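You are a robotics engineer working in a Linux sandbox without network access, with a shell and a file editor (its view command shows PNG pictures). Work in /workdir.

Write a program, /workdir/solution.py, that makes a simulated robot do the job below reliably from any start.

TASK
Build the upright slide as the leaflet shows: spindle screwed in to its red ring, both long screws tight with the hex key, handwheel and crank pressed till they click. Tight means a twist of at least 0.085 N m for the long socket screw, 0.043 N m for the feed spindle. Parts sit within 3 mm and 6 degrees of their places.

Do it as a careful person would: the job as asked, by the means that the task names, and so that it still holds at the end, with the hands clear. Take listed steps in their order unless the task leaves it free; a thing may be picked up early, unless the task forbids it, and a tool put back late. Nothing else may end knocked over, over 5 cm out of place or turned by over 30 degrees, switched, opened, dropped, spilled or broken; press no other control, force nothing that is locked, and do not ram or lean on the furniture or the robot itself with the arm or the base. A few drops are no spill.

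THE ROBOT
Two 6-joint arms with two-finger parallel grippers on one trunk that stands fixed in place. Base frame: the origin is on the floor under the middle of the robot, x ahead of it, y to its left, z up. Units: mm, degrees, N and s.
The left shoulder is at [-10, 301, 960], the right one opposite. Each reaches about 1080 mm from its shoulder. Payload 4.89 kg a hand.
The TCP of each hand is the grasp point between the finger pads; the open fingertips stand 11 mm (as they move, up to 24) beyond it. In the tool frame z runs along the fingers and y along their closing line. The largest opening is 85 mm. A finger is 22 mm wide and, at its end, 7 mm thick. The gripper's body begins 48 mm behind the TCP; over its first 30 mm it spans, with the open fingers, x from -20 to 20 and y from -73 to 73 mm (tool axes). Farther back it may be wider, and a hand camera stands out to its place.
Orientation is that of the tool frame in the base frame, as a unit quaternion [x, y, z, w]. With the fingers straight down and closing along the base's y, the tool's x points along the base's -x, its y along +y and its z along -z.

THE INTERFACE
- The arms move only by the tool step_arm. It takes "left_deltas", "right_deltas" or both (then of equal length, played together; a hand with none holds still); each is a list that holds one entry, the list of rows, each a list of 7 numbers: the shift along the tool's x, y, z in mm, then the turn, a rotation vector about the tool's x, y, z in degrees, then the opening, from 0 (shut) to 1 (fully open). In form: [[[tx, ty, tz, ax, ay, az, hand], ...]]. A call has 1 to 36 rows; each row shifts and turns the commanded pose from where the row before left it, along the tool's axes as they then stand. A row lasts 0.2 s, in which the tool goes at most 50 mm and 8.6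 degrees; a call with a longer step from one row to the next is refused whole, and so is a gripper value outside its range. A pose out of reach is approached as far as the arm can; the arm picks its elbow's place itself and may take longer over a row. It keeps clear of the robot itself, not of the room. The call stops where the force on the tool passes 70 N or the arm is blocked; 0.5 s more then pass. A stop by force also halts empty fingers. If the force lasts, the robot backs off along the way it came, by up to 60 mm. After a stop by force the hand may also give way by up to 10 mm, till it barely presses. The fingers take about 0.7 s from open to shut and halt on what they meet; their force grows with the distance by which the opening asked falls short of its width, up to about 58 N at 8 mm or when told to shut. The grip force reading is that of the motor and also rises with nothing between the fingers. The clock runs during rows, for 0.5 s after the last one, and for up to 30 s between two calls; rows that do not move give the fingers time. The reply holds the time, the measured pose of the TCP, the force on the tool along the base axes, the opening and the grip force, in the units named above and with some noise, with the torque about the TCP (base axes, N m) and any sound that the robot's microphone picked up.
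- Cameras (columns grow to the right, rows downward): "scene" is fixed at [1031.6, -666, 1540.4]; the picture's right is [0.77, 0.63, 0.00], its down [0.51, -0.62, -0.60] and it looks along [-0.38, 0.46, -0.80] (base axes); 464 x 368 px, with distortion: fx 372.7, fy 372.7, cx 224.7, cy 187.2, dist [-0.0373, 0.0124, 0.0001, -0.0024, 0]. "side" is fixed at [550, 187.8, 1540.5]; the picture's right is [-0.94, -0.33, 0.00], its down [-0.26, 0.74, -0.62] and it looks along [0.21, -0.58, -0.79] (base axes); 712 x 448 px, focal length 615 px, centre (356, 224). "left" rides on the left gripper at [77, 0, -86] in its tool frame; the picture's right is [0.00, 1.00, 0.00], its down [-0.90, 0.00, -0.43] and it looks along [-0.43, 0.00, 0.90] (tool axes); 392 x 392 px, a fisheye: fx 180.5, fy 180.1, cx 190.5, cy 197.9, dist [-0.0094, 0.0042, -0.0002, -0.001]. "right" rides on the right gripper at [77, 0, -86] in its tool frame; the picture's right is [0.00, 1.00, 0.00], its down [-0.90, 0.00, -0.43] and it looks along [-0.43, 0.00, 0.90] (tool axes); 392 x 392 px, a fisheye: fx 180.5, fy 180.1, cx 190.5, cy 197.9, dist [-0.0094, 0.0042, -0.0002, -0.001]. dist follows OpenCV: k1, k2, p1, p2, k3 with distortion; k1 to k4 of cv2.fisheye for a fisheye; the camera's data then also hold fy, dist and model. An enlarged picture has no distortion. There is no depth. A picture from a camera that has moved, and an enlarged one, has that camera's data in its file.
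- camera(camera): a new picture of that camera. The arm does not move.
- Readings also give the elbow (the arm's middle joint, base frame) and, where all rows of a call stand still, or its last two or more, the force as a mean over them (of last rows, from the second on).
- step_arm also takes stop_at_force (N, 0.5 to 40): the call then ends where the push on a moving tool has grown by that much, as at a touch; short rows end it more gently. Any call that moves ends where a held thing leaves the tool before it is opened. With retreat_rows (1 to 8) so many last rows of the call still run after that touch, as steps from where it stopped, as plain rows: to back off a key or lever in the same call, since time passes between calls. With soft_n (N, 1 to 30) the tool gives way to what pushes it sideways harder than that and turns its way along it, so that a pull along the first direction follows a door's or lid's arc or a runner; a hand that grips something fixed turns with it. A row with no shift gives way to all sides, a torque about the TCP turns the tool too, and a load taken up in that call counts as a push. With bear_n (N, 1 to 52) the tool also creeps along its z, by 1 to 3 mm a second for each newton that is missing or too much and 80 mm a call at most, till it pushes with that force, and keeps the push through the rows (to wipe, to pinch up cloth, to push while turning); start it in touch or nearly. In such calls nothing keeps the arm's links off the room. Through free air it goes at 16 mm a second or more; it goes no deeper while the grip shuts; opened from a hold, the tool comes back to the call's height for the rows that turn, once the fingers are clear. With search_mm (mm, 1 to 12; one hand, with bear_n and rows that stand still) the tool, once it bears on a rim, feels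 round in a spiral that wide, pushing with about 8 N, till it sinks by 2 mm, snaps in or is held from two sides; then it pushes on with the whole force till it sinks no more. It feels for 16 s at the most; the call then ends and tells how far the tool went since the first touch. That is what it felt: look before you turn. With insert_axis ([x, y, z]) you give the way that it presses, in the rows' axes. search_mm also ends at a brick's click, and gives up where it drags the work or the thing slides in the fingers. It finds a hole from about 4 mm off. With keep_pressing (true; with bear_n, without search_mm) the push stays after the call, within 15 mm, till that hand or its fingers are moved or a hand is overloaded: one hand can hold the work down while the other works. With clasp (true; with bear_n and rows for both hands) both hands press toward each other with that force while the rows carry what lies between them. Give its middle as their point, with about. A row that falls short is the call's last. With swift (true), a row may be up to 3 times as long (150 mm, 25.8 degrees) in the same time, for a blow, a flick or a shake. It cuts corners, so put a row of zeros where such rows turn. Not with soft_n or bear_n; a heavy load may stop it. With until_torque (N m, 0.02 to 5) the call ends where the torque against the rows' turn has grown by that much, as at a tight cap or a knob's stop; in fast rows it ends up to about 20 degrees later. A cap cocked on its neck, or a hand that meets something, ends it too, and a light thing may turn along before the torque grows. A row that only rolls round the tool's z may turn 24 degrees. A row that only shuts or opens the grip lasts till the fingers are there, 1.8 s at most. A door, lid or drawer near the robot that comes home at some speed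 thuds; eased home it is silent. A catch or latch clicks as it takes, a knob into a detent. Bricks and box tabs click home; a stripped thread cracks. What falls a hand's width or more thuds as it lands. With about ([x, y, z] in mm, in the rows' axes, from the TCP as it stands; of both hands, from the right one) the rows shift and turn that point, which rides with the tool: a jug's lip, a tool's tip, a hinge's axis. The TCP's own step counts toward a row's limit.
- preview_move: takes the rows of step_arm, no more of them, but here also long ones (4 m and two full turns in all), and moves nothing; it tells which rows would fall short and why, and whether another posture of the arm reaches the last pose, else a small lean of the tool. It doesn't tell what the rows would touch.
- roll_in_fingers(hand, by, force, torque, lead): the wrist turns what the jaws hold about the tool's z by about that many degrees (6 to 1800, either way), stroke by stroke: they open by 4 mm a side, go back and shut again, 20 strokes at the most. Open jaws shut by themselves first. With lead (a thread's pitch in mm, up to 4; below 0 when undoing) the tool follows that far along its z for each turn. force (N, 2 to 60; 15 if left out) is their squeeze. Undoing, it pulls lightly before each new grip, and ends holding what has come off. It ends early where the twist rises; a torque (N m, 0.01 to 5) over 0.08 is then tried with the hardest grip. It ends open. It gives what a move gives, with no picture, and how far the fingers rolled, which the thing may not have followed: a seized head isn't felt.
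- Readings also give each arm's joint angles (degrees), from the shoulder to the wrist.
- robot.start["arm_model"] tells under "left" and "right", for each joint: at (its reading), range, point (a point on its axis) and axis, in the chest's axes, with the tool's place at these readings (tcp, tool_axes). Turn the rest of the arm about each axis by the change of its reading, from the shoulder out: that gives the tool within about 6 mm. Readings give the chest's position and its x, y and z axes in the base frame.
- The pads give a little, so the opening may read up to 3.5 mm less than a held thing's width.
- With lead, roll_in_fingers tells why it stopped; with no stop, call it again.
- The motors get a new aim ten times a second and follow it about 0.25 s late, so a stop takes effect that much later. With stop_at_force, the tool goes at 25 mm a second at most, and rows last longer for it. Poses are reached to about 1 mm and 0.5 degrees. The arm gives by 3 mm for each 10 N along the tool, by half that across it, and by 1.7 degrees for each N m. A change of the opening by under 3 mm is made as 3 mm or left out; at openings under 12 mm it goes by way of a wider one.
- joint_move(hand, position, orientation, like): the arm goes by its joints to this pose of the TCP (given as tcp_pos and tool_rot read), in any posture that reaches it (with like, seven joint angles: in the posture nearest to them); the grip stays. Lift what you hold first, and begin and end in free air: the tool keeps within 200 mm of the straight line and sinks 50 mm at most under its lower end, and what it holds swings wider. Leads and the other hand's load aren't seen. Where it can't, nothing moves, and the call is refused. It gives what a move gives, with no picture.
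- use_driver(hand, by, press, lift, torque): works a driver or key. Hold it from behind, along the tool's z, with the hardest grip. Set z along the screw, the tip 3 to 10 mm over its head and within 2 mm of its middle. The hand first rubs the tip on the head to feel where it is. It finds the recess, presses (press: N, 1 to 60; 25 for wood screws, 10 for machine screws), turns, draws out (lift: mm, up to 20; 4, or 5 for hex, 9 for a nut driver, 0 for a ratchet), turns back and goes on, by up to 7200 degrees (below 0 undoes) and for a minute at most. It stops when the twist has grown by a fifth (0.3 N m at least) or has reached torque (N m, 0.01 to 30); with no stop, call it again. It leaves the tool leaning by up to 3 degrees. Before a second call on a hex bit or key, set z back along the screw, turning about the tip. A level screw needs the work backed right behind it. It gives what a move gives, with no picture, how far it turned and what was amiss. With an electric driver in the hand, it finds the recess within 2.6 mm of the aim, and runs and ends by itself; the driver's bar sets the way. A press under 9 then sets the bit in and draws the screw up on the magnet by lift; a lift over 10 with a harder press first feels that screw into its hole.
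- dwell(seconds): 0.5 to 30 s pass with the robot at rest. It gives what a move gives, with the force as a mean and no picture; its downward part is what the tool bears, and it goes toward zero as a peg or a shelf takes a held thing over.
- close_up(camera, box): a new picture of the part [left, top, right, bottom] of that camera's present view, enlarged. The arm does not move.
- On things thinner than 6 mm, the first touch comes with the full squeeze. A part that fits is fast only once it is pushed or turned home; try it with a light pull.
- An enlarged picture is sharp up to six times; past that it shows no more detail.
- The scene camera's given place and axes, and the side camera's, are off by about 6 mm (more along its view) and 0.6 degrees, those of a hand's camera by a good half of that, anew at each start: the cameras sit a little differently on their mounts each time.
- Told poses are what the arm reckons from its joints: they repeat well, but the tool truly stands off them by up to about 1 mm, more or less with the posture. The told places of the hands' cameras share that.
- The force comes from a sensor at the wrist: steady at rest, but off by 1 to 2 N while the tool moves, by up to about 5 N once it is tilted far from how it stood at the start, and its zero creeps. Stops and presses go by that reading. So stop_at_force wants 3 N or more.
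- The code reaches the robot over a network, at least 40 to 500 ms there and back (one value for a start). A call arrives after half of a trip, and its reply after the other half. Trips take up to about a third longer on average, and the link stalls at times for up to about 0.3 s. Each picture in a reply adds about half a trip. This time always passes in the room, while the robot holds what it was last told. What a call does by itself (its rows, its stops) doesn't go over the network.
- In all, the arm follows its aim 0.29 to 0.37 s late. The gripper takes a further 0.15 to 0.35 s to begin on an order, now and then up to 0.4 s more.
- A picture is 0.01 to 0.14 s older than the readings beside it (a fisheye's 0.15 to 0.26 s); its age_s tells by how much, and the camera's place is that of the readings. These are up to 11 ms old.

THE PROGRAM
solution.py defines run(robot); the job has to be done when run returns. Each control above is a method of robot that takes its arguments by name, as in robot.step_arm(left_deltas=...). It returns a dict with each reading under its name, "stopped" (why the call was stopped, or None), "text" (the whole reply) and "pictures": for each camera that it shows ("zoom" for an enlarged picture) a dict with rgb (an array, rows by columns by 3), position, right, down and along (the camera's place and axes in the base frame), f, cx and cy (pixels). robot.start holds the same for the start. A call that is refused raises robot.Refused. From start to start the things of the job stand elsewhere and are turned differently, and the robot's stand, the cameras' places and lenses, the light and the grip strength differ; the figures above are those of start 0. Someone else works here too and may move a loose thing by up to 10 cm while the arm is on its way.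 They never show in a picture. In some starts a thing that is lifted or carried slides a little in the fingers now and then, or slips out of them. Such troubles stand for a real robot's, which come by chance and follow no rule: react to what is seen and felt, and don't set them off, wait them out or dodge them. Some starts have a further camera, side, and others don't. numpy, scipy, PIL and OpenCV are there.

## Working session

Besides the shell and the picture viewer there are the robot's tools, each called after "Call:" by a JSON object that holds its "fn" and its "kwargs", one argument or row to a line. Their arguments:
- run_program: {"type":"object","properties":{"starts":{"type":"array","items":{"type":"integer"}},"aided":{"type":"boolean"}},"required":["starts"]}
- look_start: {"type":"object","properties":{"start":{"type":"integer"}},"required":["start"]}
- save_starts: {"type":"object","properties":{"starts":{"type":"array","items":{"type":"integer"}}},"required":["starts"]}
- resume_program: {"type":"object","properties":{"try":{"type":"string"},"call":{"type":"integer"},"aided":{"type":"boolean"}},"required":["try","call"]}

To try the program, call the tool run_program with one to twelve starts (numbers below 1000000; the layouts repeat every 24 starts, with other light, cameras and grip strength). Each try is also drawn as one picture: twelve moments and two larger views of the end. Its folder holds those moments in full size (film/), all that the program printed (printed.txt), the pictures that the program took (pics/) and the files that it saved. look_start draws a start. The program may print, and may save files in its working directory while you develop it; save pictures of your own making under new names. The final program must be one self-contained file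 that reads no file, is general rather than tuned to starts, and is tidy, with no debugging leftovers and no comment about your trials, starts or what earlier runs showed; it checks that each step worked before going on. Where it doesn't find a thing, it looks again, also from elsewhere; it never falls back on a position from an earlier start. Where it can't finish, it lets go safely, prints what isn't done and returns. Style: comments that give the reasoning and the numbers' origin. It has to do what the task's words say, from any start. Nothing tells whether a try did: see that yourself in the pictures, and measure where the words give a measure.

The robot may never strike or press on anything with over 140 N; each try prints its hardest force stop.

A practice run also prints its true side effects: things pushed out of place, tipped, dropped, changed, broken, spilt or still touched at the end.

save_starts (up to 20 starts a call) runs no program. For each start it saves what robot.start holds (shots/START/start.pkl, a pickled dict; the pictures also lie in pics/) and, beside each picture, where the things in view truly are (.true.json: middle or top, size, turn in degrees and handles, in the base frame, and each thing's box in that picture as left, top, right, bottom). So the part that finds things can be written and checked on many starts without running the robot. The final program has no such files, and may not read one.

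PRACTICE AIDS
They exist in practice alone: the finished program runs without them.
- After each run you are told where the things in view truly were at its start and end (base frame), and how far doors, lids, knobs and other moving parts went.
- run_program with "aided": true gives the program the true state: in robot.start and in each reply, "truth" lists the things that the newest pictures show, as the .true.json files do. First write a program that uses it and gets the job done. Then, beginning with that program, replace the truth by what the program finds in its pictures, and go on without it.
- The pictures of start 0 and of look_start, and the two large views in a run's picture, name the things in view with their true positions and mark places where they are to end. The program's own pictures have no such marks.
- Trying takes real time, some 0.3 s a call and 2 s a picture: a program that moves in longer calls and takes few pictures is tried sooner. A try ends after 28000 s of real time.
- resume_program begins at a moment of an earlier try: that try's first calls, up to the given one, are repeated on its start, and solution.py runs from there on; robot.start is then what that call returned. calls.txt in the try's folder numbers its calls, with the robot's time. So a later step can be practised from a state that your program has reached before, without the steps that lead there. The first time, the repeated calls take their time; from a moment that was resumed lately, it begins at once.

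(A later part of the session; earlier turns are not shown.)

```bash
cd /workdir; cat p3_bench.py p5_grasp.py
```

```text
# ------------------------------------------------------------------------------------ bench

# Colours as Picture.colours gives them: the mean and the spread seen across pictures.
MAT = ((0, 0, 0), (0.1, 0.1, 0.8))
WOOD = ((-0.8, 0.14, -0.4), (0.25, 0.15, 0.5))
WHITE = ((-0.38, -0.14, 0.7), (0.12, 0.1, 0.5))
BLACK = ((-0.39, -0.13, -1.0), (0.14, 0.12, 0.5))
STEEL = ((-0.33, -0.12, 0.3), (0.15, 0.12, 0.9))
BRASS = ((-0.52, 0.39, 0.25), (0.15, 0.18, 0.6))
COLOURS = {
    "foot": ((-0.13, -0.34, -0.1), (0.1, 0.1, 0.5)),
    "buffer ring": ((-1.7, -0.2, -1.0), (0.5, 0.2, 0.6)),
    "head plate": ((-0.36, -0.2, -0.5), (0.12, 0.1, 0.35)),
    "key": ((-0.14, -0.55, -0.3), (0.15, 0.2, 0.6)),
    "thrust ring": BRASS, "table": WHITE, "collar": WHITE, "handwheel": WHITE,
    "crank": BLACK, "screw": BLACK, "column": STEEL, "spindle": STEEL,
}

# The bench's frame lies on the mat under the first column, with x along the racks, away from
# the robot.  The racks are bolted down, so once they are found, so are the bench's edges and
# all else that is fixed to it.  The sizes were measured in the hand camera's pictures.
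NOMINAL_BENCH_HEIGHT = 740.0
RACKS = (Shape().box((-18, 108), (-17, 17), (0, 36)).box((-18, 108), (51, 85), (0, 36))
         .holes([0, 45], 104, 3.2, 4.1).holes([0, 45], 104, 6.5).holes([0, 45], 103.5, 7))  # and both columns
WOODWORK = (Shape().solid((-18, 108), (-17, 17), (0, 36)).solid((-18, 108), (51, 85), (0, 36))
            .solid((-22, 152), (163, 197), (0, 22)).solid((197, 231), (213, 247), (0, 32))
            .solid((153, 187), (10, 40), (0, 12)))
RACK_HOLES = {"column": [(0, 0), (45, 0)], "spindle": [(90, 0)], "screw": [(-3, 68), (33, 68)], "key": [(91, 68)]}
RACK_MOUTHS = {"column": face(7.6), "spindle": face(5.6), "screw": face(3.6), "key": face(3.5)}
RACK_FLOOR, RACK_DEPTH = 4.0, 32.0  # the holes end this far above the mat and are this deep
LOOSE_PARTS = ("foot", "table", "handwheel", "head plate", "collar", "crank", "thrust ring",
               "buffer ring", "buffer ring")
MAT_LOW, MAT_HIGH = np.array([-85, -590]), np.array([280, 160])  # the part of it that is free
LEAFLET_LEAN, LEAFLET_WIDTH = 27, 450
FIXTURES = (
    (Shape().solid((-85, 600), (-590, 690), (-40, 0)), np.eye(4)),  # bench top
    (WOODWORK, np.eye(4)),
    (Shape().solid((-30, 120), (-10, 10), (0, 6)).solid((-30, 120), (58, 78), (0, 6))
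     .solid((-34, 164), (170, 190), (0, 6)).solid((160, 180), (-3, 53), (0, 6))
     .solid((204, 224), (200, 260), (0, 6)), np.eye(4)),  # bolted tabs
    (Shape().solid((-15, 145), (172, 188), (0, 75)).solid((198, 230), (214, 246), (0, 150))
     .solid((-85, 280), (245, 690), (0, 60)), np.eye(4)),  # the other kit and its screwdriver
    (Shape().solid((0, 200), (165, 690), (0, 340)), shift(280 * X) @ turn(Y, LEAFLET_LEAN)),  # its leaflet
    (Shape().solid((-600, 600), (-700, -585), (-700, 900)), np.eye(4)),  # wall
    (Shape().solid((-1100, -186), (-700, -480), (-700, 900)), np.eye(4)),  # door frame
)


# The pose of a part that stands in it, how deep it is, and the face to aim by.
Hole = namedtuple("Hole", "pose depth mouth")


def leaflet(frame, ends):
    """A leaflet that leans back from its lower edge, which runs along the frame's y."""
    return Thing(Shape().solid((-5, 200), ends, (0, 340)), frame @ turn(Y, LEAFLET_LEAN))


def rack_guesses(pictures):
    """Frames at which wood on green, summed over the pictures, is laid out like the racks."""
    grid = level_grid([700, 0, NOMINAL_BENCH_HEIGHT + 25], 900, 5)
    evidence = np.mean([picture.likeness(WOOD, grid) - picture.likeness(MAT, grid)
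                        for picture in pictures], 0)
    rest = shift([-100, -110, 0])
    found = footprints(evidence, grid, WOODWORK, rest, range(-90, 91, 3), 3)
    return [(score, shift(-25 * Z) @ pose) for score, pose in found]


class Bench:
    """What is known to stand on the bench."""

    def __init__(self):
        self.frame = None
        self.fixtures, self.parts, self.holes = [], [], {}
        self.unsurveyed = True

    def set_frame(self, frame):
        self.frame = frame
        self.fixtures = [Thing(shape, frame @ pose) for shape, pose in FIXTURES]
        self.fixtures.append(leaflet(frame @ shift(235 * X), (-480, 170)))  # as near as it may be, until seen
        # The key's handle lies across its rack.
        self.holes = {kind: [Hole(frame @ upright([x, y, RACK_FLOOR], 90), RACK_DEPTH, RACK_MOUTHS[kind])
                             for x, y in spots] for kind, spots in RACK_HOLES.items()}
        self.parts = [Thing(SHAPES[kind], hole.pose, kind, hole)
                      for kind, holes in self.holes.items() for hole in holes]

    def find_leaflet(self, pictures):
        """The slide's leaflet stands loose; its lower edge is a long line between mat and white."""
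        def beside(frames, side):
            return np.array([carry(frame, np.outer(along, Y) + side * X) for frame in frames])

        along = np.arange(-320, 321, 10)
        frames = [self.frame @ upright([x, -150, 0], slant) for x in range(200, 380, 3) for slant in range(-20, 21)]
        before, behind = beside(frames, -5), beside(frames, 5)
        edges = np.max([picture.likeness(MAT, before) * picture.likeness(WHITE, behind) for picture in pictures], 0)
        best = edges.sum(1).argmax()
        seen = along[edges[best] > 0.5]
        if len(seen) >= 10:
            # It ends only where the mat is seen to go on past that line.
            beyond = beside([frames[best]], 20)[0]
            bare = along[np.max([picture.likeness(MAT, beyond) for picture in pictures], 0) > 0.5]
            first, last = np.percentile(seen, (15, 85))
            low, high = max([along[0], *bare[bare < first]]), min([along[-1], *bare[bare > last]])
            first, last = seen[(seen >= low) & (seen <= high)][[0, -1]]
            ends = max(low, last - LEAFLET_WIDTH), min(high, first + LEAFLET_WIDTH)
            self.fixtures[-1] = leaflet(frames[best], ends)

    @property
    def height(self):
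        return self.frame[2, 3]

    @property
    def middle(self):
        return carry(self.frame, [*(MAT_LOW + MAT_HIGH) / 2, 0])

    @property
    def things(self):
        """Until every loose part has been seen, the tallest of them might lie anywhere."""
        anywhere = Shape().solid(*zip(MAT_LOW, MAT_HIGH), (0, SHAPES["table"].high[2]))
        return self.known + [Thing(anywhere, self.frame)] * self.unsurveyed

    @property
    def known(self):
        return self.fixtures + self.parts

    def free_holes(self, kind):
        return [hole for hole in self.holes[kind] if all(part.hole is not hole for part in self.parts)]

    def inset(self, points):
        """How far points are inside the mat's edges toward the robot and the wall."""
        return (carry(inverse(self.frame), points)[..., :2] - MAT_LOW).min(-1)

    def gap(self, thing, pose, enough=40.0):
        """The least distance that a thing at this pose has from the mat's edges and other things."""
        points = carry(pose, thing.shape.surface(12))
        others = [other for other in self.known[1:] if other is not thing]
        return min(self.inset(points).min(), *[other.distance(points, enough).min() for other in others])

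    def room(self, spots, ignore=()):
        """How far points on the mat are from its near edges and from all known things, up to 120."""
        points = np.stack([spots * [1, 1, 0] + (self.height + z) * Z for z in (3, 10)])
        gaps = [other.distance(points, 120).min(0) for other in self.known[1:] if other not in ignore]
        return np.min([*gaps, self.inset(spots)], 0)

    def proposals(self, pictures, part, rest, ignore):
        """Poses on the mat at which a part's footprint shows its colour, as (score, picture, pose)."""
        top, proposals = Thing(part.shape, rest).corners()[:, 2].max(), []
        step = 3 if part.name == "screw" else 10  # so slender, it soon misses its footprint
        yaws = [0] if part.name in ROUND_PARTS and abs(rest[2, 2]) > 0.99 else range(0, 360, step)
        for picture in pictures:
            ray = picture.ray(np.array(picture.tone.shape[1::-1]) / 2)
            grid = level_grid(picture.eye + ray * (self.height + 0.8 * top - picture.eye[2]) / ray[2], 230, 2)
            # The floor and the bench's rim are as grey as steel, so they count for nothing.
            evidence = (2 * picture.likeness(COLOURS[part.name], grid) - 1) * (self.inset(grid) > 6)
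            for score, pose in footprints(evidence, grid, part.shape, rest, yaws, 8):
                pose = shift(-0.8 * top * Z) @ pose
                if score > 0.2 and self.room(Thing(part.shape, pose).middle, ignore) > 1:
                    proposals.append((score, picture, pose))
        return sorted(proposals, key=lambda proposal: -proposal[0])

    def recognise(self, pictures, part, instead_of=(), least_quality=0.6):
        """The poses at which the pictures show a loose part, one for each place, the likeliest first.

        Its colour and footprint propose places, and its edges decide between them.
        """
        def near(thing, entries):
            return sum(length((other.middle - thing.middle)[:2]) < 25 for _, other in entries)

        ways, ignore, found = rests(part.name), [part, *instead_of], []
        others = [other for other in self.known if other not in ignore]
        # The racks, their tabs and the foot are broad enough to keep up a part that lands steady on them.
        perches = self.fixtures[1:3] + [other for other in self.parts if other.name == "foot"]
        for rest in ways if part.has_fallen else ways[:1]:
            is_steady = part.name in RACK_HOLES or np.isclose(abs(rest[2, 2]), abs(ways[0][2, 2]))
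            may_perch, tried = part.has_fallen and is_steady, []
            for score, picture, pose in self.proposals(pictures, part, rest, ignore + perches * int(may_perch)):
                thing = Thing(part.shape, pose, part.name)
                if len(tried) < 8 and near(thing, tried) < 3:
                    thing.pose = landed(thing, picture.eye, others) if may_perch else pose
                    if in_sight(thing.middle[None], picture.eye, others).all():
                        thing.pose, quality, _ = match_lying(picture.behind(others), thing, 9, 12)
                        tried.append((score * quality * (quality > least_quality), thing))
            # Its holes go right through, so a head plate on its back passes for upright as well.
            favour = 1.08 if rest[2, 2] < -0.9 and part.name == "head plate" else 1
            found += [(favour * merit, thing) for merit, thing in tried if merit > 0.15]
        found.sort(key=lambda entry: -entry[0])
        return [thing.pose for i, (_, thing) in enumerate(found) if not near(thing, found[:i])]


def landed(part, eye, others):
    """The pose of a fallen part that seems to lie on the mat, if other things in fact hold it up.

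    That is the lowest along the line of sight, a rod at any slope, at which it cuts into none
    of them, give or take the error of its place.  It lies no higher than the racks are.
    """
    middle, axis = part.middle, part.pose[:3, 2]
    ray, slopes, errors = (eye - middle) / (eye - middle)[2], [0], [0 * X, 3 * X, -3 * X, 3 * Y, -3 * Y]
    if part.shape.is_rod and abs(axis[2]) < 0.5:
        slopes, errors = sorted(range(-36, 37, 3), key=abs), errors + [8 * axis, -8 * axis]
    poses = [turn(np.cross(axis, Z), slope, middle) @ part.pose for slope in slopes]
    points = np.array([carry(pose, part.shape.surface(7)) for pose in poses])[:, None] + np.array(errors)[:, None]
    near = [other for other in others if other.distance(points[0, 0], 20).min() < 20]
    for lift in range(0, 42, 2):
        gaps = [other.distance(points + lift * ray, 1).min(-1) for other in near]
        fits = np.min([np.ones(points.shape[:2]), *gaps], 0).max(-1) > -0.8
        if fits.any():
            return shift(lift * ray) @ poses[fits.argmax()]
    return part.pose


def find_crank_hole(picture, pose):
    """How clearly a picture shows the hole of a handwheel, and the wheel's pose turned to suit it."""
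    hole = shift([CRANK_OFFSET, 0, SHAPES["handwheel"].high[2]])
    poses = [pose @ turn(Z, spin) for spin in range(0, 360, 3)]
    fits = [edge_fit(picture, Thing(CRANK_HOLE, pose @ hole)) for pose in poses]
    return max(fits), poses[np.argmax(fits)]


def which_way_up(picture, part, pose):
    """Flips the pose of a table or handwheel if need be: only their tops show the nut or the hole."""
    if abs(pose[2, 2]) < 0.9 or part.name not in ("table", "handwheel"):
        return pose
    top = part.shape.high * Z
    down, up = sorted([pose, pose @ turn(Y, 180, top / 2)], key=lambda pose: pose[2, 2])
    if part.name == "table":
        return up if picture.likeness(BRASS, around(carry(up, top), 15)).max() > 0.4 else down
    return up if find_crank_hole(picture, up)[0] > 0.4 else down  # a hole gives 0.5 or more, a bare face 0.3


def match_lying(picture, part, reach, yaw):
    """Matches a part that lies on a level face, both ways round if its ends differ."""
    is_level = abs(part.pose[2, 2]) > 0.99
    if is_level and part.name in ROUND_PARTS:
        return match(picture, part, flat_play(part.middle, reach))
    # A twin keeps the slope at which the part lies.
    axis = np.cross(np.cross(part.pose[:3, 2], Z), part.pose[:3, 2]) if part.shape.is_rod else Z
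    twins = [Thing(part.shape, turn(axis / length(axis), 180, part.middle) @ part.pose)] * (part.name == "table" or not is_level)
    return max((match(picture, thing, flat_play(part.middle, reach, yaw)) for thing in (part, *twins)),
               key=lambda found: found.quality)


def match_held(picture, part, spot, may_have_turned):
    """Matches a part that the pads hold at a spot: as it was grasped, slid down, or anyhow.

    The pads leave it a shift along them and a turn about the closing line.  From the camera, a
    slide down looks much like a shift across, so the plainest account that fits is taken.
    """
    (x, y, z), spot = picture.tool[:3, :3].T, carry(part.pose, spot)
    slight = [Play(x, 1.5, spot), Play(y, 1)] * may_have_turned
    if may_have_turned and (part.name not in ROUND_PARTS or part.pose[:3, 2] @ z > -0.9):
        slight.insert(0, Play(z, 1.5, spot))
    lean = [Play(y, 4, spot), Play(x, 1.2)] * may_have_turned
    accounts = [(0, lean + [Play(z, 0.6)]), (0.03, lean + [Play(-Z, 20)])]
    accounts += [(0.1, [Play(y, 15, spot), Play(x, 8), Play(z, 15)])] * may_have_turned
    results = []
    for doubt, plays in accounts:
        found = match(picture, part, slight + plays)
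        strain = ((found.amounts / [play.span for play in slight + plays]) ** 2).sum()
        results.append((found.quality - doubt - 0.02 * strain, found))
    return max(results, key=lambda result: result[0])[1]


# ----------------------------------------------------------------------------------- grasps

# The spot of a part that the pads hold, how far below it the fingertips reach, its width, and
# the direction in which they close; none means any diameter.  A part is fitted by its first
# grip, which is high enough for the fingers to clear what is built.  The others are for moving it.
Grip = namedtuple("Grip", "spot bite width direction", defaults=[None])
GRIPS = {
    "foot": [Grip((0, 0, 11), 9, 76, Y)],
    "column": [Grip((0, 0, z), 9, 14) for z in (90, 50, 10)],
    "buffer ring": [Grip((0, 0, 4), 4, 24)],
    "table": [Grip((0, -4, 28), 8, 34, Y), Grip((0, -4, 28), 8, 76, X)],
    "spindle": [Grip((0, 0, z), 7, 10) for z in (69, 20, 8)],
    "thrust ring": [Grip((0, 0, 4), 4, 20)],
    "head plate": [Grip((0, 0, 8), 6, 32, Y), Grip((0, 0, 8), 6, 76, X)],
    "screw": [Grip((0, 0, 121), 7, 10), *[Grip((0, 0, z), 7, 6) for z in (60, 95, 30, 8)]],
    # Gripped lengthwise, the key's handle hides none of its shaft from the camera.
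    "key": [Grip((0, 0, 98), 22, 68, X), Grip((0, 0, 98), 22, 16, Y),
            *[Grip((0, 0, z), 7, 5.4) for z in (55, 30, 10)]],
    "collar": [Grip((0, 0, 6), 4, 26)],
    "handwheel": [Grip((0, 0, 10), 7, 54)],
    "crank": [Grip((0, 0, 28), 7, 13), Grip((0, 0, 28), 7, 36, Z)],
}
PAD_HALF_WIDTH = 11
HOVER = 25  # the last stretch down to a part is guarded
LEAST_GAP = 2.0  # places are known to about 1 mm
# How much wider than the part the fingers open, and how far aside they stand, as room gets tight.
SQUEEZES = ((14, 0), (7, 0), (7, 1), (7, -1), (7, 2.5), (7, -2.5), (7, 4), (7, -4))
RELEASE_GAP, TOPPLE_GAP = 4, 10  # on each side of a part that is let go at rest, or to fall over
Grasp = namedtuple("Grasp", "pose width opening hold")
EVERY_SPIN = range(0, 360, 15)


def grasp_pose(part, grip, yaw, lean, floor):
    """The tool's pose for a grasp whose fingertips stay above `floor`."""
    tip = tip_reach(grip.width)
    spot, axes = carry(part.pose, grip.spot), tool_pose((0, 0, 0), yaw, lean)[:3, :3]
    closing = axes[:, 1] if part.pose[2, 2] < 0.9 else 0 * Y
    spot += closing * (closing @ (part.middle - spot))
    if grip.direction is not None:  # a toppled block would wedge deep between the fingers
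        spot[2] = max(spot[2], part.corners()[:, 2].max() - 14)
    slope = axes[2, 0]
    # Leaning pads reach down only with one corner, so that is the one to put beside the spot.
    position = spot - axes @ [-np.clip(14 * slope, -7, 7), 0, tip - 3]
    corner = axes @ [-PAD_HALF_WIDTH * np.sign(slope), 0, tip]
    position[2] = max(floor, spot[2] - grip.bite) - corner[2]
    # What leans in its rack is taken at that lean, so that it comes to lie along the fingers.
    askew = np.cross(Z, part.pose[:3, 2]) * (part.pose[2, 2] > 0.9)
    return turn(askew, np.degrees(1), spot) @ tool_pose(position, yaw, lean)


def closing_yaws(part, direction, first):
    """The hand's yaws at which level pads lie flat on the part; `first` is one for a round part."""
    axis = part.pose[:3, 2]
    if direction is None:
        return first + np.arange(0, 360, 10) if abs(axis[2]) > 0.9 else (heading(axis), heading(-axis))
    normal = part.pose[:3, :3] @ direction
    return (heading(normal) + 90, heading(normal) - 90) if abs(normal[2]) < 0.2 else ()


def grasps(hand, part, leans, grip, margin=ARM_MARGIN):
    """The grasps that the arm reaches and that have room, roomiest first for each lean in turn."""
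    bench = hand.bench
    obstacles, with_bench = hand.obstacles(ignore=[part, bench.fixtures[0]]), hand.obstacles(ignore=[part])

    def with_room(centred):
        for slack, aside in SQUEEZES:
            pose, opening = centred @ shift(aside * X), min(grip.width + slack, FULL_OPENING)
            pose[2, 3] = centred[2, 3]
            gap = min(hand.clearance(shift(z * Z) @ pose, obstacles, opening, None, 10, margin) for z in (0, HOVER))
            if gap >= LEAST_GAP and hand.clearance(pose, with_bench, opening, None, 1, margin) > 0:
                cost = (length(rotation_between(hand.pose, pose)) / 90 - gap - slack / 3 + abs(aside)
                        + 2 * (not sees_from_above(hand, pose, part.middle)))
                return [(cost, Grasp(pose, grip.width, opening, inverse(pose) @ part.pose))]
            if gap < -2 and (slack, aside) == SQUEEZES[1]:
                break
        return []

    bottom = max(bench.height, part.corners()[:, 2].min())
    for lean, floor in itertools.product(leans, (1.2, 4)):
        # Yaws count from the racks, so that the fingers fit in between them.
        options = [option for yaw in closing_yaws(part, grip.direction, heading(bench.frame[:3, 0]))
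                   for option in with_room(grasp_pose(part, grip, yaw, lean, bottom + floor))]
        yield from (grasp for _, grasp in sorted(options, key=lambda option: option[0]))


def sees_from_above(hand, pose, point):
    """Whether the arm can hold its camera straight over a point with the hand turned like this."""
    return hand.posture(moved_to(pose, point + 160 * Z - pose[:3, :3] @ hand.mount[:3, 3])) is not None


def best_placing(hand, part, hold, width, places, lift):
    """Of these poses for a held part, the one that leaves the hand the most room; None if none does."""
    obstacles, best, best_cost = hand.obstacles(ignore=[part]), None, np.inf
    for place in places:
        pose = place @ inverse(hold)
        posture = hand.posture(pose)
        if posture and pose[2, 2] < -0.17 and hand.posture(shift(lift * Z) @ pose):
            # The fingertips may come as close to the bench as they were in picking the part up.
            gap = hand.clearance(shift(Z) @ pose, obstacles, min(width + 2 * RELEASE_GAP, FULL_OPENING), enough=8)
            cost = (abs(posture[0]) / 90 - gap + 100 * length(place[2, :2]) * (place[2, 2] > 0.9)
                    + 2 * (not sees_from_above(hand, pose, place[:3, 3] + 20 * Z)))
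            if gap >= 1.2 and cost < best_cost:
                best, best_cost = place, cost
    return best
```

```bash
cd /workdir; cat ed.py; grep -n "close_round\|self.stand(\|NUDGES" p*.py; cat hooks.py; cat hooks_rec.py | head -120
```

```text
def sub(f,a,b,n=1):
    s=open(f).read(); assert s.count(a)>=1,(f,a); open(f,'w').write(s.replace(a,b) if n==0 else s.replace(a,b,n))
def between(f,a,b,new):
    s=open(f).read(); i=s.index(a); j=s.index(b,i+1) if b else len(s); open(f,'w').write(s[:i]+new+s[j:])
p6_job.py:198:NUDGES = [0 * X] + [0.8 * upright((0, 0, 0), angle)[:3, 0] for angle in (0, 120, 240, 60, 180, 300)]
p6_job.py:342:                self.stand(other, [(hole, [spin]) for hole in self.key_holes(part) for spin in (90, -90, 0)
p6_job.py:420:        for nudge in NUDGES:
p6_job.py:482:            self.stand(key, [(home, [0])])
p6_job.py:572:            self.stand(part, [(hole, EVERY_SPIN) for hole in self.bench.free_holes(part.name)])
p6_job.py:696:            self.close_round(spindle)
p6_job.py:712:    def close_round(self, part):
p6_job.py:780:        nudges = iter(NUDGES[1:])


# ---- development hooks (never part of the final program)
import pickle as _pk, time as _time, traceback as _tb, sys as _sys
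_LOG = open('log.txt', 'w'); _N = [0]; _R = {}; _KEEP = []
np.set_printoptions(precision=2, suppress=True, linewidth=220)
def _log(*a):
    print(f"[{_R.get('t', 0):6.1f}|{_R.get('n', 0):3d}]", *a, file=_LOG); _LOG.flush()
_print = print
def print(*a, **k):
    _print(*a, **k)
    if 'file' not in k: _log('##', *a)
class _Robot:
    def __init__(s, r): s._r = r; s.start = r.start; s.Refused = r.Refused
    def __getattr__(s, name):
        def f(**k):
            r = getattr(s._r, name)(**k); _R['n'] = _R.get('n', 0) + 1; _R['t'] = r.get('time', _R.get('t', 0))
            if r.get('truth'): _R['truth'] = r['truth']
            h = _R.get('hand')
            if h and name not in ('close_up', 'camera') and (set(k) - {h + '_deltas'} or r['stopped'] or 'heard' in r['text']):
                _log('   ', name, {a: b for a, b in k.items() if 'deltas' not in a and a != 'hand'}, r[h + '_tcp_pos'], 'F', r[h + '_ft_force'], 'T', r[h + '_torque'], 'w', r[h + '_gripper_width'], (r['stopped'] or '')[:70],
                     *[l for l in r['text'].split('\n') if not l.startswith(('left', 'right', 'time', 'chest', 'stopped'))])
            return r
        return f
def _truth(p):
    T = [t for t in _R.get('truth', []) if 'centre' in t]
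    if not T: return ''
    t = min(T, key=lambda t: length(np.array(t['centre']) - p))
    return f"truth {t['name']} {np.array(t['centre']) - p} tilt {t.get('tilt')}" if length(np.array(t['centre']) - p) < 15 else ''
_match = match
def match(picture, thing, plays):
    m = _match(picture, thing, plays); who = _sys._getframe(1).f_code.co_name
    if who == 'match_held': return m
    if who == '<genexpr>' or who == 'match_lying':
        f = _sys._getframe(1)
        while f.f_code.co_name in ('<genexpr>', 'match_lying'): f = f.f_back
        who = f.f_code.co_name
    if who in ('recognise', 'sight'): return m
    _record(picture, thing, plays, m, who); return m
_match_held = match_held
def match_held(picture, part, spot, free):
    m = _match_held(picture, part, spot, free); _record(picture, part, [], m, 'hold' if free else 'seat'); return m
def _record(picture, thing, plays, m, who):
    _N[0] += 1; name = thing.name or 'face'
    _log(f"  match{_N[0]} {who} {name} q{m.quality:.2f}", m.amounts, m.pose[:3, 3], _truth(Thing(thing.shape, m.pose).middle) if thing.name else '')
    try:
        was = thing.pose; thing.pose = m.pose; o = Outline(picture, thing, [Play(X, 1)], np.zeros(1)); thing.pose = was
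        im = (255 * (np.asarray(picture.lens['rgb']) / 255.) ** 0.7).astype(np.uint8)
        if len(o.points):
            px, n, _ = o.at(np.zeros(1))
            for p, st in zip(px, picture.edge_strength(px, n, 1)): cv2.circle(im, tuple(int(v) for v in np.round(p)), 0, (255, 255, 0) if st > 0.25 else (255, 0, 255), -1)
        cv2.putText(im, f"{_N[0]} {who} {name} {m.quality:.2f}", (3, 14), 0, 0.5, (255, 255, 255))
        cv2.imwrite(f'm{_N[0]:03d}.jpg', im[..., ::-1], [1, 92])
        sh = lambda s: next((k for k, v in SHAPES.items() if v is s), None) or vars(s)
        _pk.dump(dict(who=who, lens=picture.lens, pose=picture.pose, tool=picture.tool, name=thing.name, shape=vars(thing.shape), start=was, found=m.pose, plays=[tuple(p) for p in plays],
                      blockers=[(vars(b.shape), b.pose) for b in picture.blockers if b is not thing]), open(f'm{_N[0]:03d}.pkl', 'wb'))
    except Exception: _log(_tb.format_exc())
    return m
def _wrap(cls, name, show=lambda s, a, r: r):
    old = getattr(cls, name)
    def new(s, *a, **k):
        if cls is Job and s.hand: _R['hand'] = s.hand.name
        t = _time.process_time()
        try: r = old(s, *a, **k)
        except Setback as e: _log(name, 'RAISED', e); raise
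        _log(name, show(s, a, r), f'cpu {_time.process_time() - t:.1f}'); return r
    setattr(cls, name, new)
def _p(T): return None if T is None else f"{T[:3, 3]} z{T[:3, 2]} yaw {heading(-T[:3, 0]):.0f}"
_wrap(Job, 'pick', lambda s, a, r: (a[0].name, _p(a[1].pose), a[1].opening, 'w', s.hand.width, 'hold', _p(s.hand.hold)))
_wrap(Job, 'survey', lambda s, a, r: [(p.name, p.middle.round().tolist()) for p in s.bench.parts if not p.hole and p not in s.built])
_wrap(Job, 'lower_onto', lambda s, a, r: ('miss', s.hand.held.position - a[0][:3, 3]))
_wrap(Hand, 'touch'); _wrap(Job, 'relocate', lambda s, a, r: (a[0].name, a[0].middle)); _wrap(Job, 'stand', lambda s, a, r: (a[0].name, a[0].middle))
_wrap(Job, 'attempt', lambda s, a, r: ('=======', getattr(a[0], 'func', a[0]).__name__, [x[:2] for x in getattr(a[0], 'args', ())[:1] if isinstance(x, tuple)], r))
_wrap(Job, 'pull_tight'); _wrap(Job, 'shed')
_wrap(Hand, 'calibrate', lambda s, a, r: ((inverse(NOMINAL_MOUNT) @ s.mount)[:3, 3], rotation_between(NOMINAL_MOUNT, s.mount), r[0, 2] - 104))
_wrap(Hand, 'measure_hold', lambda s, a, r: (r, _p(s.hold)))
_wrap(Hand, 'look', lambda s, a, r: f"tilt {np.degrees(np.arccos((r.eye - a[0])[2] / length(r.eye - a[0]))):.0f} dist {length(r.eye - a[0]):.0f} f {r.lens['f']:.0f}")
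_settle, _follow = Hand.settle, Hand.follow
def _s(s, goal, point=(0, 0, 0), **k):
    out = []
    def note(): out.append(f"{carry(goal, point) - carry(s.pose, point)} {length(rotation_between(s.pose, goal)):.2f}")
    def f(*a, **kw): r = _follow(s, *a, **kw); note(); return r
    note(); s.follow = f
    try: _settle(s, goal, point, **k)
    finally: del s.follow; _log('  settle', *out)
Hand.settle = _s
_run = run
def run(robot):
    try: _run(_Robot(robot))
    except Exception: _log(_tb.format_exc()); raise

# ---- recovery experiments (development only)
import random as _rnd
_D = dict(at=None, failed=False); _rng = _rnd.Random()
_FLIPS = ('table', 'head plate', 'handwheel', 'collar'); _DROPS = 1.0; _BUILD = True; _KINDS = tuple(SHAPES)
_NAMES = {'column': 'guide column', 'buffer ring': 'red buffer ring', 'table': 'slide table', 'spindle': 'feed spindle', 'screw': 'long socket screw', 'key': 'blue hex key',
          'collar': 'graduated collar', 'handwheel': 'slide handwheel', 'crank': 'crank handle', 'foot': 'slide foot'}
_play0 = Hand.play
def _play(s, rows, **o):
    if _D['at'] is not None and s.held is not None and not o:
        if _D.get('t0') is None: _D['t0'] = _R['t']
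        k = max(0, int((_D['t0'] + _D['at'] - _R['t'] - 0.4) / 0.2))
        if k < min(len(rows), 30):
            w = s.width; _D['at'] = None
            out = [[*map(float, r), 0.0] for r in rows[:k]] + [[*map(float, r), min(1, (w + 9) / 85)] for r in (list(rows[k:k + 3]) + [np.zeros(6)] * 3)[:3]] + [[0] * 6 + [0.0]] * 2
            s.reply = s.robot.step_arm(**{s.name + '_deltas': [out[:36]]})
            return _play0(s, [np.zeros(6)] * 2)
    return _play0(s, rows, **o)
Hand.play = _play
def _pic(p): return dict(lens=p.lens, pose=p.pose, tool=p.tool, blockers=[(vars(b.shape), b.pose) for b in p.blockers])
def _true(s, part):
    T = [t for t in s.robot.camera(camera='scene')['truth'] if t['name'] == _NAMES.get(part.name, part.name)]
    others = [p.middle for p in s.named(part.name) if p is not part]
    return max(T, key=lambda t: min([length(np.array(t['centre']) - o) for o in others], default=0), default=None)
def _show(s, t): return 'unseen' if t is None else f"{carry(inverse(s.bench.frame), t['centre']).round()} tilt {t['tilt']} low {t['foot_top_z'][0] - 740:.0f}"
_recognise0 = Bench.recognise
def _recognise(b, pictures, part, *a, **k):
    r = _recognise0(b, pictures, part, *a, **k)
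    if part.has_fallen:
        s = _D['job']; t = _true(s, part); _N[0] += 1
        _log('@@   seen', _N[0], len(pictures), [(*carry(inverse(b.frame), Thing(part.shape, p).middle).round().tolist(), round(np.degrees(np.arccos(p[2, 2])))) for p in r[:4]], 'truly', _show(s, t))
        _pk.dump(dict(kind=part.name, truth=t, frame=b.frame, fixtures=[(vars(f.shape), f.pose) for f in b.fixtures], parts=[(p.name, p.pose) for p in b.parts if p is not part],
                      overview=[_pic(p) for p in pictures] * (len(pictures) > 1), close=[_pic(p) for p in pictures] * (len(pictures) == 1)), open(f'odd{_N[0]:03d}.pkl', 'wb'))
    return r
Bench.recognise = _recognise
def _trial(s, part, label, act):
    n, state = s.setbacks, dict(done=False)
    def step():
        if not state['done']:
            state['done'] = True
            try: act()
            finally: _D['at'] = None; s.robot.dwell(seconds=2); _log('@@', label, part.name, '->', _show(s, _true(s, part)))
            if part.has_fallen: raise Setback('flipped')
        s.put_away()
    global ATTEMPTS
    ATTEMPTS = 5; ok = s.attempt(step); ATTEMPTS = 8; t = _true(s, part)
    _log('@@ RESULT', 'ok' if ok else 'FAILED', s.setbacks - n, 'setbacks', _show(s, t), '' if t is None or not ok else f"off {length(part.middle - t['centre']):.0f} tilt {np.degrees(np.arccos(part.pose[2, 2])):.0f}")
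    if not ok:
        _D['failed'] = True; s.give_up(); part.has_fallen = False
        if part in s.lost: s.lost.remove(part)
        if part in s.bench.parts: s.bench.parts.remove(part)
def _drop(s, seat):
    hand = s.hand; part = next(p for p in s.named(seat.kind) if not hasattr(p, 'done')); part.done = True
    places = [s.foot.pose @ upright([seat.x, 0, seat.home], spin) for spin in seat.spins]
    at = _rng.uniform(2.5, 6.5)
    def act():
        s.fetch(part, places, seat.entry - seat.home + 12); _D['at'] = at - 1; _D['t0'] = None
        like = s.placing(places, seat.entry - seat.home + 12) @ inverse(hand.hold)
        s.track_foot(like); s.aim([Thing(FOOT_HOLE, s.foot.pose @ shift([24, 0, 22]))], like)
    if seat.kind in _KINDS and _rng.random() < _DROPS: _trial(s, part, f'DROP at {at:.1f}', act)
def _flip(s, kind):
    global LAYING_LEANS
    part = s.named(kind)[0]; was = LAYING_LEANS; lean = -45 if kind in RACK_HOLES else _rng.choice([-75, -75, -45])
    def act():
        global LAYING_LEANS
        s.inspect(part); grasp = next(filter(s.is_usable, grasps(s.hand, part, [35, 20, 0], GRIPS[kind][0]) if kind == 'key' else s.any_grasps(part, [45])), None)
        if grasp is None: return
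        s.pick(part, grasp); s.hand.is_askew = True; LAYING_LEANS = (lean,)
        try: s.shed()
        finally: LAYING_LEANS = was
    _trial(s, part, f'FLIP {lean}', act)
_steps0 = Job.steps
def _steps(s):
    _D['job'] = s
    seats = [*COLUMN_SEATS, *RING_SEATS, TABLE_SEAT, SPINDLE_SEAT, THRUST_SEAT, PLATE_SEAT, *SCREW_SEATS, Seat('key', 24, 136, 140, []) ._replace(spins=EVERY_SPIN), COLLAR_SEAT, WHEEL_SEAT, CRANK_SEAT]
    def guarded(f, x):
        try: f(s, x)
        except (Setback, StopIteration, IndexError) as e: _log('@@ failed', repr(e)); _D['at'] = None; s.lost.clear(); _D['failed'] = True
    def gate():
        if _D['failed'] or not _BUILD: raise SystemExit
    steps = _steps0(s)
    return (steps[:2] + [('flip', functools.partial(guarded, _flip, k)) for k in _FLIPS]
            + [('drop', functools.partial(guarded, _drop, seat)) for seat in seats * (_DROPS > 0)] + [('gate', gate)] + steps[2:])
Job.steps = _steps
```

```bash
cd /workdir; cat p2_vision.py; cat mockall.sh
```

```text
# ----------------------------------------------------------------------------------- vision

def camera_pose(data):
    pose = np.eye(4)
    pose[:3] = np.array([data["right"], data["down"], data["along"], data["position"]], float).T
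    return pose


def project(lens, pose, points):
    """Pixels of points, for a camera with these lens data at this pose."""
    local = carry(inverse(pose), points)
    off_axis = length(local[..., :2]) + 1e-9
    if lens.get("model") == "fisheye":
        radius = np.arctan2(off_axis, local[..., 2])
    else:
        radius = np.minimum(off_axis / np.maximum(local[..., 2], 1e-6), 20)
    k1, k2 = lens.get("dist", (0, 0))[:2]
    scale = radius * (1 + k1 * radius ** 2 + k2 * radius ** 4) / off_axis
    focal = np.array([lens["f"], lens.get("fy", lens["f"])])
    return local[..., :2] * scale[..., None] * focal + [lens["cx"], lens["cy"]]


def sample(image, pixels):
    """The image at an array of pixels; zero outside it."""
    flat = pixels.reshape(-1, 2).astype(np.float32)
    rows = np.resize(flat, (-(-len(flat) // 1024), 1024, 2))  # OpenCV limits a map's sides
    values = cv2.remap(image, rows, None, cv2.INTER_LINEAR)
    return values.reshape(-1, *image.shape[2:])[:len(flat)].reshape(pixels.shape[:-1] + image.shape[2:])


def smooth(image, sigma):
    return cv2.GaussianBlur(image, (0, 0), sigma)


def edge_map(tone, blur):
    """Edge direction as a doubled angle, about 1 long on any clear edge, light or dark.

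    Doubling makes an edge count the same whichever side is brighter, as shiny parts need.
    """
    soft = smooth(tone, blur)
    dx, dy = (cv2.Sobel(soft, cv2.CV_32F, *order, scale=1 / 8) for order in ((1, 0), (0, 1)))
    energy = (dx * dx + dy * dy).sum(-1)
    grain = 3 * np.median(energy) + (0.012 / blur) ** 2
    doubled = np.dstack([(dx * dx - dy * dy).sum(-1), 2 * (dx * dy).sum(-1)])
    return doubled / (0.5 * energy + smooth(energy, 1.5 * blur) + grain)[..., None]


class Picture:
    """A picture with its camera's pose and the things that may block the view."""

    def __init__(self, data, pose=None, tool=None, blockers=()):
        self.lens, self.tool, self.blockers = data, tool, list(blockers)
        self.pose = camera_pose(data) if pose is None else pose
        # On a log scale, black parts show their edges as well as bright ones do.
        self.tone = np.log(np.asarray(data["rgb"], np.float32) + 8)
        self.edge_maps = {}

    @property
    def eye(self):
        return self.pose[:3, 3]

    def project(self, points):
        return project(self.lens, self.pose, points)

    def behind(self, things):
        """The same picture with more things that may block the view."""
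        picture = copy.copy(self)
        picture.blockers = self.blockers + list(things)
        return picture

    def ray(self, pixels):
        """The directions of pixels of an enlarged picture."""
        across = (pixels - [self.lens["cx"], self.lens["cy"]]) / self.lens["f"]
        return across @ self.pose[:3, :2].T + self.pose[:3, 2]

    def holds(self, pixels, margin=3):
        return ((pixels > margin) & (pixels < np.array(self.tone.shape[1::-1]) - 1 - margin)).all(-1)

    def colours(self):
        """Log ratios green/red and green/blue and log brightness, all relative to the green mat.

        Set against the mat, they depend neither on the light nor on the camera's colour cast.
        """
        colours = smooth(self.tone, 0.8) @ np.float32([[-1, 0, 0], [1, 1, 1], [0, -1, 0]])
        mat = (colours[..., 0] > 0.27) & (colours[..., 1] > 0.04)
        return colours - (np.median(colours[mat], 0) if mat.any() else np.float32([0.4, 0.2, 4.3]))

    def unblocked(self):
        """1 where an enlarged picture shows the room and 0 where it shows the hand and its load."""
        size = np.array(self.tone.shape[1::-1])
        pixels = (np.stack(np.meshgrid(range(50), range(50)), -1) + 0.5) * size / 50
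        points = self.eye + self.ray(pixels)[..., None, :] * np.arange(40, 240, 6)[:, None]
        hidden = np.zeros((50, 50), bool)
        for thing in self.blockers:
            hidden |= (thing.distance(points, within=4) < 3).any(-1)
        return cv2.resize(np.float32(~hidden), size)

    def likeness(self, colour, points):
        """How nearly each point shows this colour, from 0 to 1; 0 where it can't be seen."""
        mean, spread = np.float32(colour)
        image = np.exp(-(((self.colours - mean) / spread) ** 2).sum(-1) / 2)
        return sample(np.minimum(1.5 * image, 1) * self.unblocked, self.project(points))

    def edge_strength(self, pixels, normals, blur):
        """How well the picture shows an edge with this normal at each pixel, up to about 1."""
        if blur not in self.edge_maps:
            self.edge_maps[blur] = edge_map(self.tone, blur)
        nx, ny = normals[..., 0], normals[..., 1]
        doubled = sample(self.edge_maps[blur], pixels)
        return doubled[..., 0] * (nx * nx - ny * ny) + doubled[..., 1] * 2 * nx * ny


# One way in which a thing may be off: a shift along the axis or, with a pivot, a turn about it.
Play = namedtuple("Play", "axis span pivot", defaults=[None])
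Match = namedtuple("Match", "pose quality amounts")


def displaced(pose, plays, amounts):
    for play, amount in zip(plays, amounts):
        step = shift(play.axis * amount) if play.pivot is None else turn(play.axis, amount, play.pivot)
        pose = step @ pose
    return pose


def flat_play(middle, reach, yaw=0.0):
    """The plays of a thing that rests on a level face; turns come first, so the pivot holds."""
    return [Play(Z, yaw, np.array(middle))] * (yaw > 0) + [Play(X, reach), Play(Y, reach)]


class Outline:
    """The edges of a thing that a picture should show, and how they move with its plays."""

    def __init__(self, picture, itself, plays, amounts):
        self.picture, self.start, self.plays = picture, itself.pose, plays
        shape, here = itself.shape, displaced(itself.pose, plays, amounts)
        spacing = length(shape.high - shape.low) / 90
        points, tangents = shape.edges(carry(inverse(here), picture.eye), spacing)
        world = carry(here, points)
        rays = world - picture.eye
        end_on = length(np.cross(tangents @ here[:3, :3].T, rays)) < 0.2 * length(rays)
        keep = picture.holds(picture.project(world)) & ~end_on
        if keep.any():
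            others = [thing for thing in picture.blockers if thing is not itself]
            keep[keep] = in_sight(world[keep], picture.eye, [Thing(shape, here), *others])
        self.points, self.tangents = points[keep], tangents[keep]

    def at(self, amounts):
        """Pixels, their normals, and the pixels' motion per unit of each play."""
        def pixels(points, change=0):
            return self.picture.project(carry(displaced(self.start, self.plays, amounts + change), points))
        base = pixels(self.points)
        along = pixels(self.points + 0.1 * self.tangents) - base
        normals = along[:, ::-1] * [1, -1] / (length(along)[:, None] + 1e-9)
        motion = [(pixels(self.points, 0.1 * unit) - base) / 0.1 for unit in np.eye(len(amounts))]
        return base, normals, np.stack(motion, -1)


def match(picture, thing, plays):
    """Moves a thing within its plays until its edges lie on the picture's.

    A grid search on blurred edges proposes places, least squares refines each, and the one with
    the greatest share of its edges in the picture wins: that share is the quality.
    """
    spans, nothing = np.array([play.span for play in plays], float), np.zeros(len(plays))
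    outline = Outline(picture, thing, plays, nothing)
    if len(outline.points) < 20:
        return Match(thing.pose, 0.0, nothing)
    pixels, normals, motion = outline.at(nothing)
    reach = spans * np.sqrt((motion ** 2).sum(1).mean(0))
    for blur in (1.5, 2.2, 3.3, 5, 7.5):
        counts = 2 * np.round(reach / (1.3 * blur)).astype(int) + 1
        if counts.prod() < 12000:
            break
    axes = [np.linspace(-span, span, n) if n > 1 else [0.0] for span, n in zip(spans, counts)]
    grid = np.stack(np.meshgrid(*axes, indexing="ij"), -1)
    few = np.random.default_rng(0).permutation(len(pixels))[:160]
    trial = pixels[few] + np.tensordot(grid, motion[few], ([-1], [-1]))
    score = picture.edge_strength(trial, normals[few], blur).mean(-1)
    peaks = score == ndimage.maximum_filter(score, 3)
    results = []
    for amounts in grid[peaks][np.argsort(-score[peaks])[:4]]:
        outline = Outline(picture, thing, plays, amounts)
        if len(outline.points) >= 20:
            results.append(refine(outline, amounts, spans, blur))
    return max(results, key=lambda result: result.quality, default=Match(thing.pose, 0.0, nothing))


def refine(outline, amounts, spans, first_blur):
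    """Pulls each edge point toward the nearest strong edge across it, at ever finer blur."""
    picture = outline.picture
    for blur in [blur for blur in (7.5, 5, 3.3, 2.2, 1.5, 1, 1) if blur <= first_blur]:
        offsets = np.linspace(-2.5, 2.5, 21) * blur
        for _ in range(2):
            pixels, normals, motion = outline.at(amounts)
            across = pixels[:, None] + normals[:, None] * offsets[:, None]
            strength = picture.edge_strength(across, normals[:, None], blur)
            best = (strength * np.exp(-(offsets / blur) ** 2 / 18)).argmax(1)
            miss, height = offsets[best], np.clip(strength.max(1), 0, 1)
            slope, change = np.einsum("ni,nik->nk", normals, motion), np.zeros(len(amounts))
            for _ in range(4):
                weight = height ** 2 / (1 + ((miss - slope @ change) / (0.7 * blur)) ** 2)
                # Errors of the model are shared by its points, so they count as 20 measurements.
                weight *= 20 / len(weight) / blur ** 2
                prior = np.diag((2 / spans) ** 2)
                change = np.linalg.solve(slope.T * weight @ slope + prior,
                                         slope.T * weight @ miss - prior @ amounts)
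            amounts = amounts + change
    pixels, normals, _ = outline.at(amounts)
    near = pixels[:, None] + normals[:, None] * np.array([-0.8, 0, 0.8])[:, None]
    quality = np.clip(picture.edge_strength(near, normals[:, None], 1).max(1) / 0.5, 0, 1).mean()
    return Match(displaced(outline.start, outline.plays, amounts), float(quality), amounts)


def edge_fit(picture, thing):
    """The mean strength of the picture's edges along a thing's, as it stands."""
    outline = Outline(picture, thing, [Play(X, 1)], np.zeros(1))
    if len(outline.points) == 0:
        return 0.0
    pixels, normals, _ = outline.at(np.zeros(1))
    return picture.edge_strength(pixels, normals, 1.5).mean()


def footprints(evidence, grid, shape, rest, yaws, count):
    """The poses at which a shape's footprint is best filled with evidence and set off from its
    surroundings, each with a score of up to 1.

    `evidence` runs from -1 to 1 over a regular `grid` of points, whose columns follow the base's
    x and whose rows its y.  `rest` sets the shape down on z = 0, about the origin.
    """
    cell = grid[0, 1, 0] - grid[0, 0, 0]
    thing = Thing(shape, rest)
    half = int(length(thing.corners()[:, :2]).max() / cell) + 4
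    steps = np.arange(-half, half + 1) * cell
    heights = np.linspace(0, thing.corners()[:, 2].max(), 7)
    gap = thing.distance(np.stack(np.meshgrid(steps, steps, heights), -1), 4 * cell).min(-1)
    inside, around = gap < 0, (gap > cell / 2) & (gap < 3.5 * cell)
    template = np.float32(inside / inside.sum() - around / around.sum()) / 2
    scores = []
    for yaw in yaws:
        turned = cv2.warpAffine(template, cv2.getRotationMatrix2D((half, half), -yaw, 1), template.shape)
        scores.append(cv2.filter2D(np.float32(evidence), -1, turned, borderType=cv2.BORDER_CONSTANT))
    best, which = np.max(scores, 0), np.argmax(scores, 0)
    peaks = np.argwhere(best == ndimage.maximum_filter(best, half))
    peaks = sorted(map(tuple, peaks), key=lambda peak: -best[peak])[:count]
    return [(best[peak], upright(grid[peak], yaws[which[peak]]) @ rest) for peak in peaks]


def level_grid(middle, reach, cell):
    steps = np.arange(-reach, reach, cell)
    return np.stack(np.meshgrid(steps, steps, [0.0]), -1)[:, :, 0] + middle
#!/bin/bash
cd /workdir; python3 mock.py 0 2 4 6 8 10 12 14 16 18 20 22 > tmp/m1.txt 2>&1 & python3 mock.py 1 3 5 7 9 11 13 15 17 19 21 23 > tmp/m2.txt 2>&1; wait
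cat tmp/m1.txt tmp/m2.txt | sort -n | sed -e 's/>>Not done: \([^;]*\);[^|]*/NOT DONE \1 /' -e 's/>>The upright slide is built./OK/' | python3 -c "
import sys,itertools
for l in sys.stdin: print(' | '.join(k for k,_ in itertools.groupby(l.rstrip().split(' | '))))"
```

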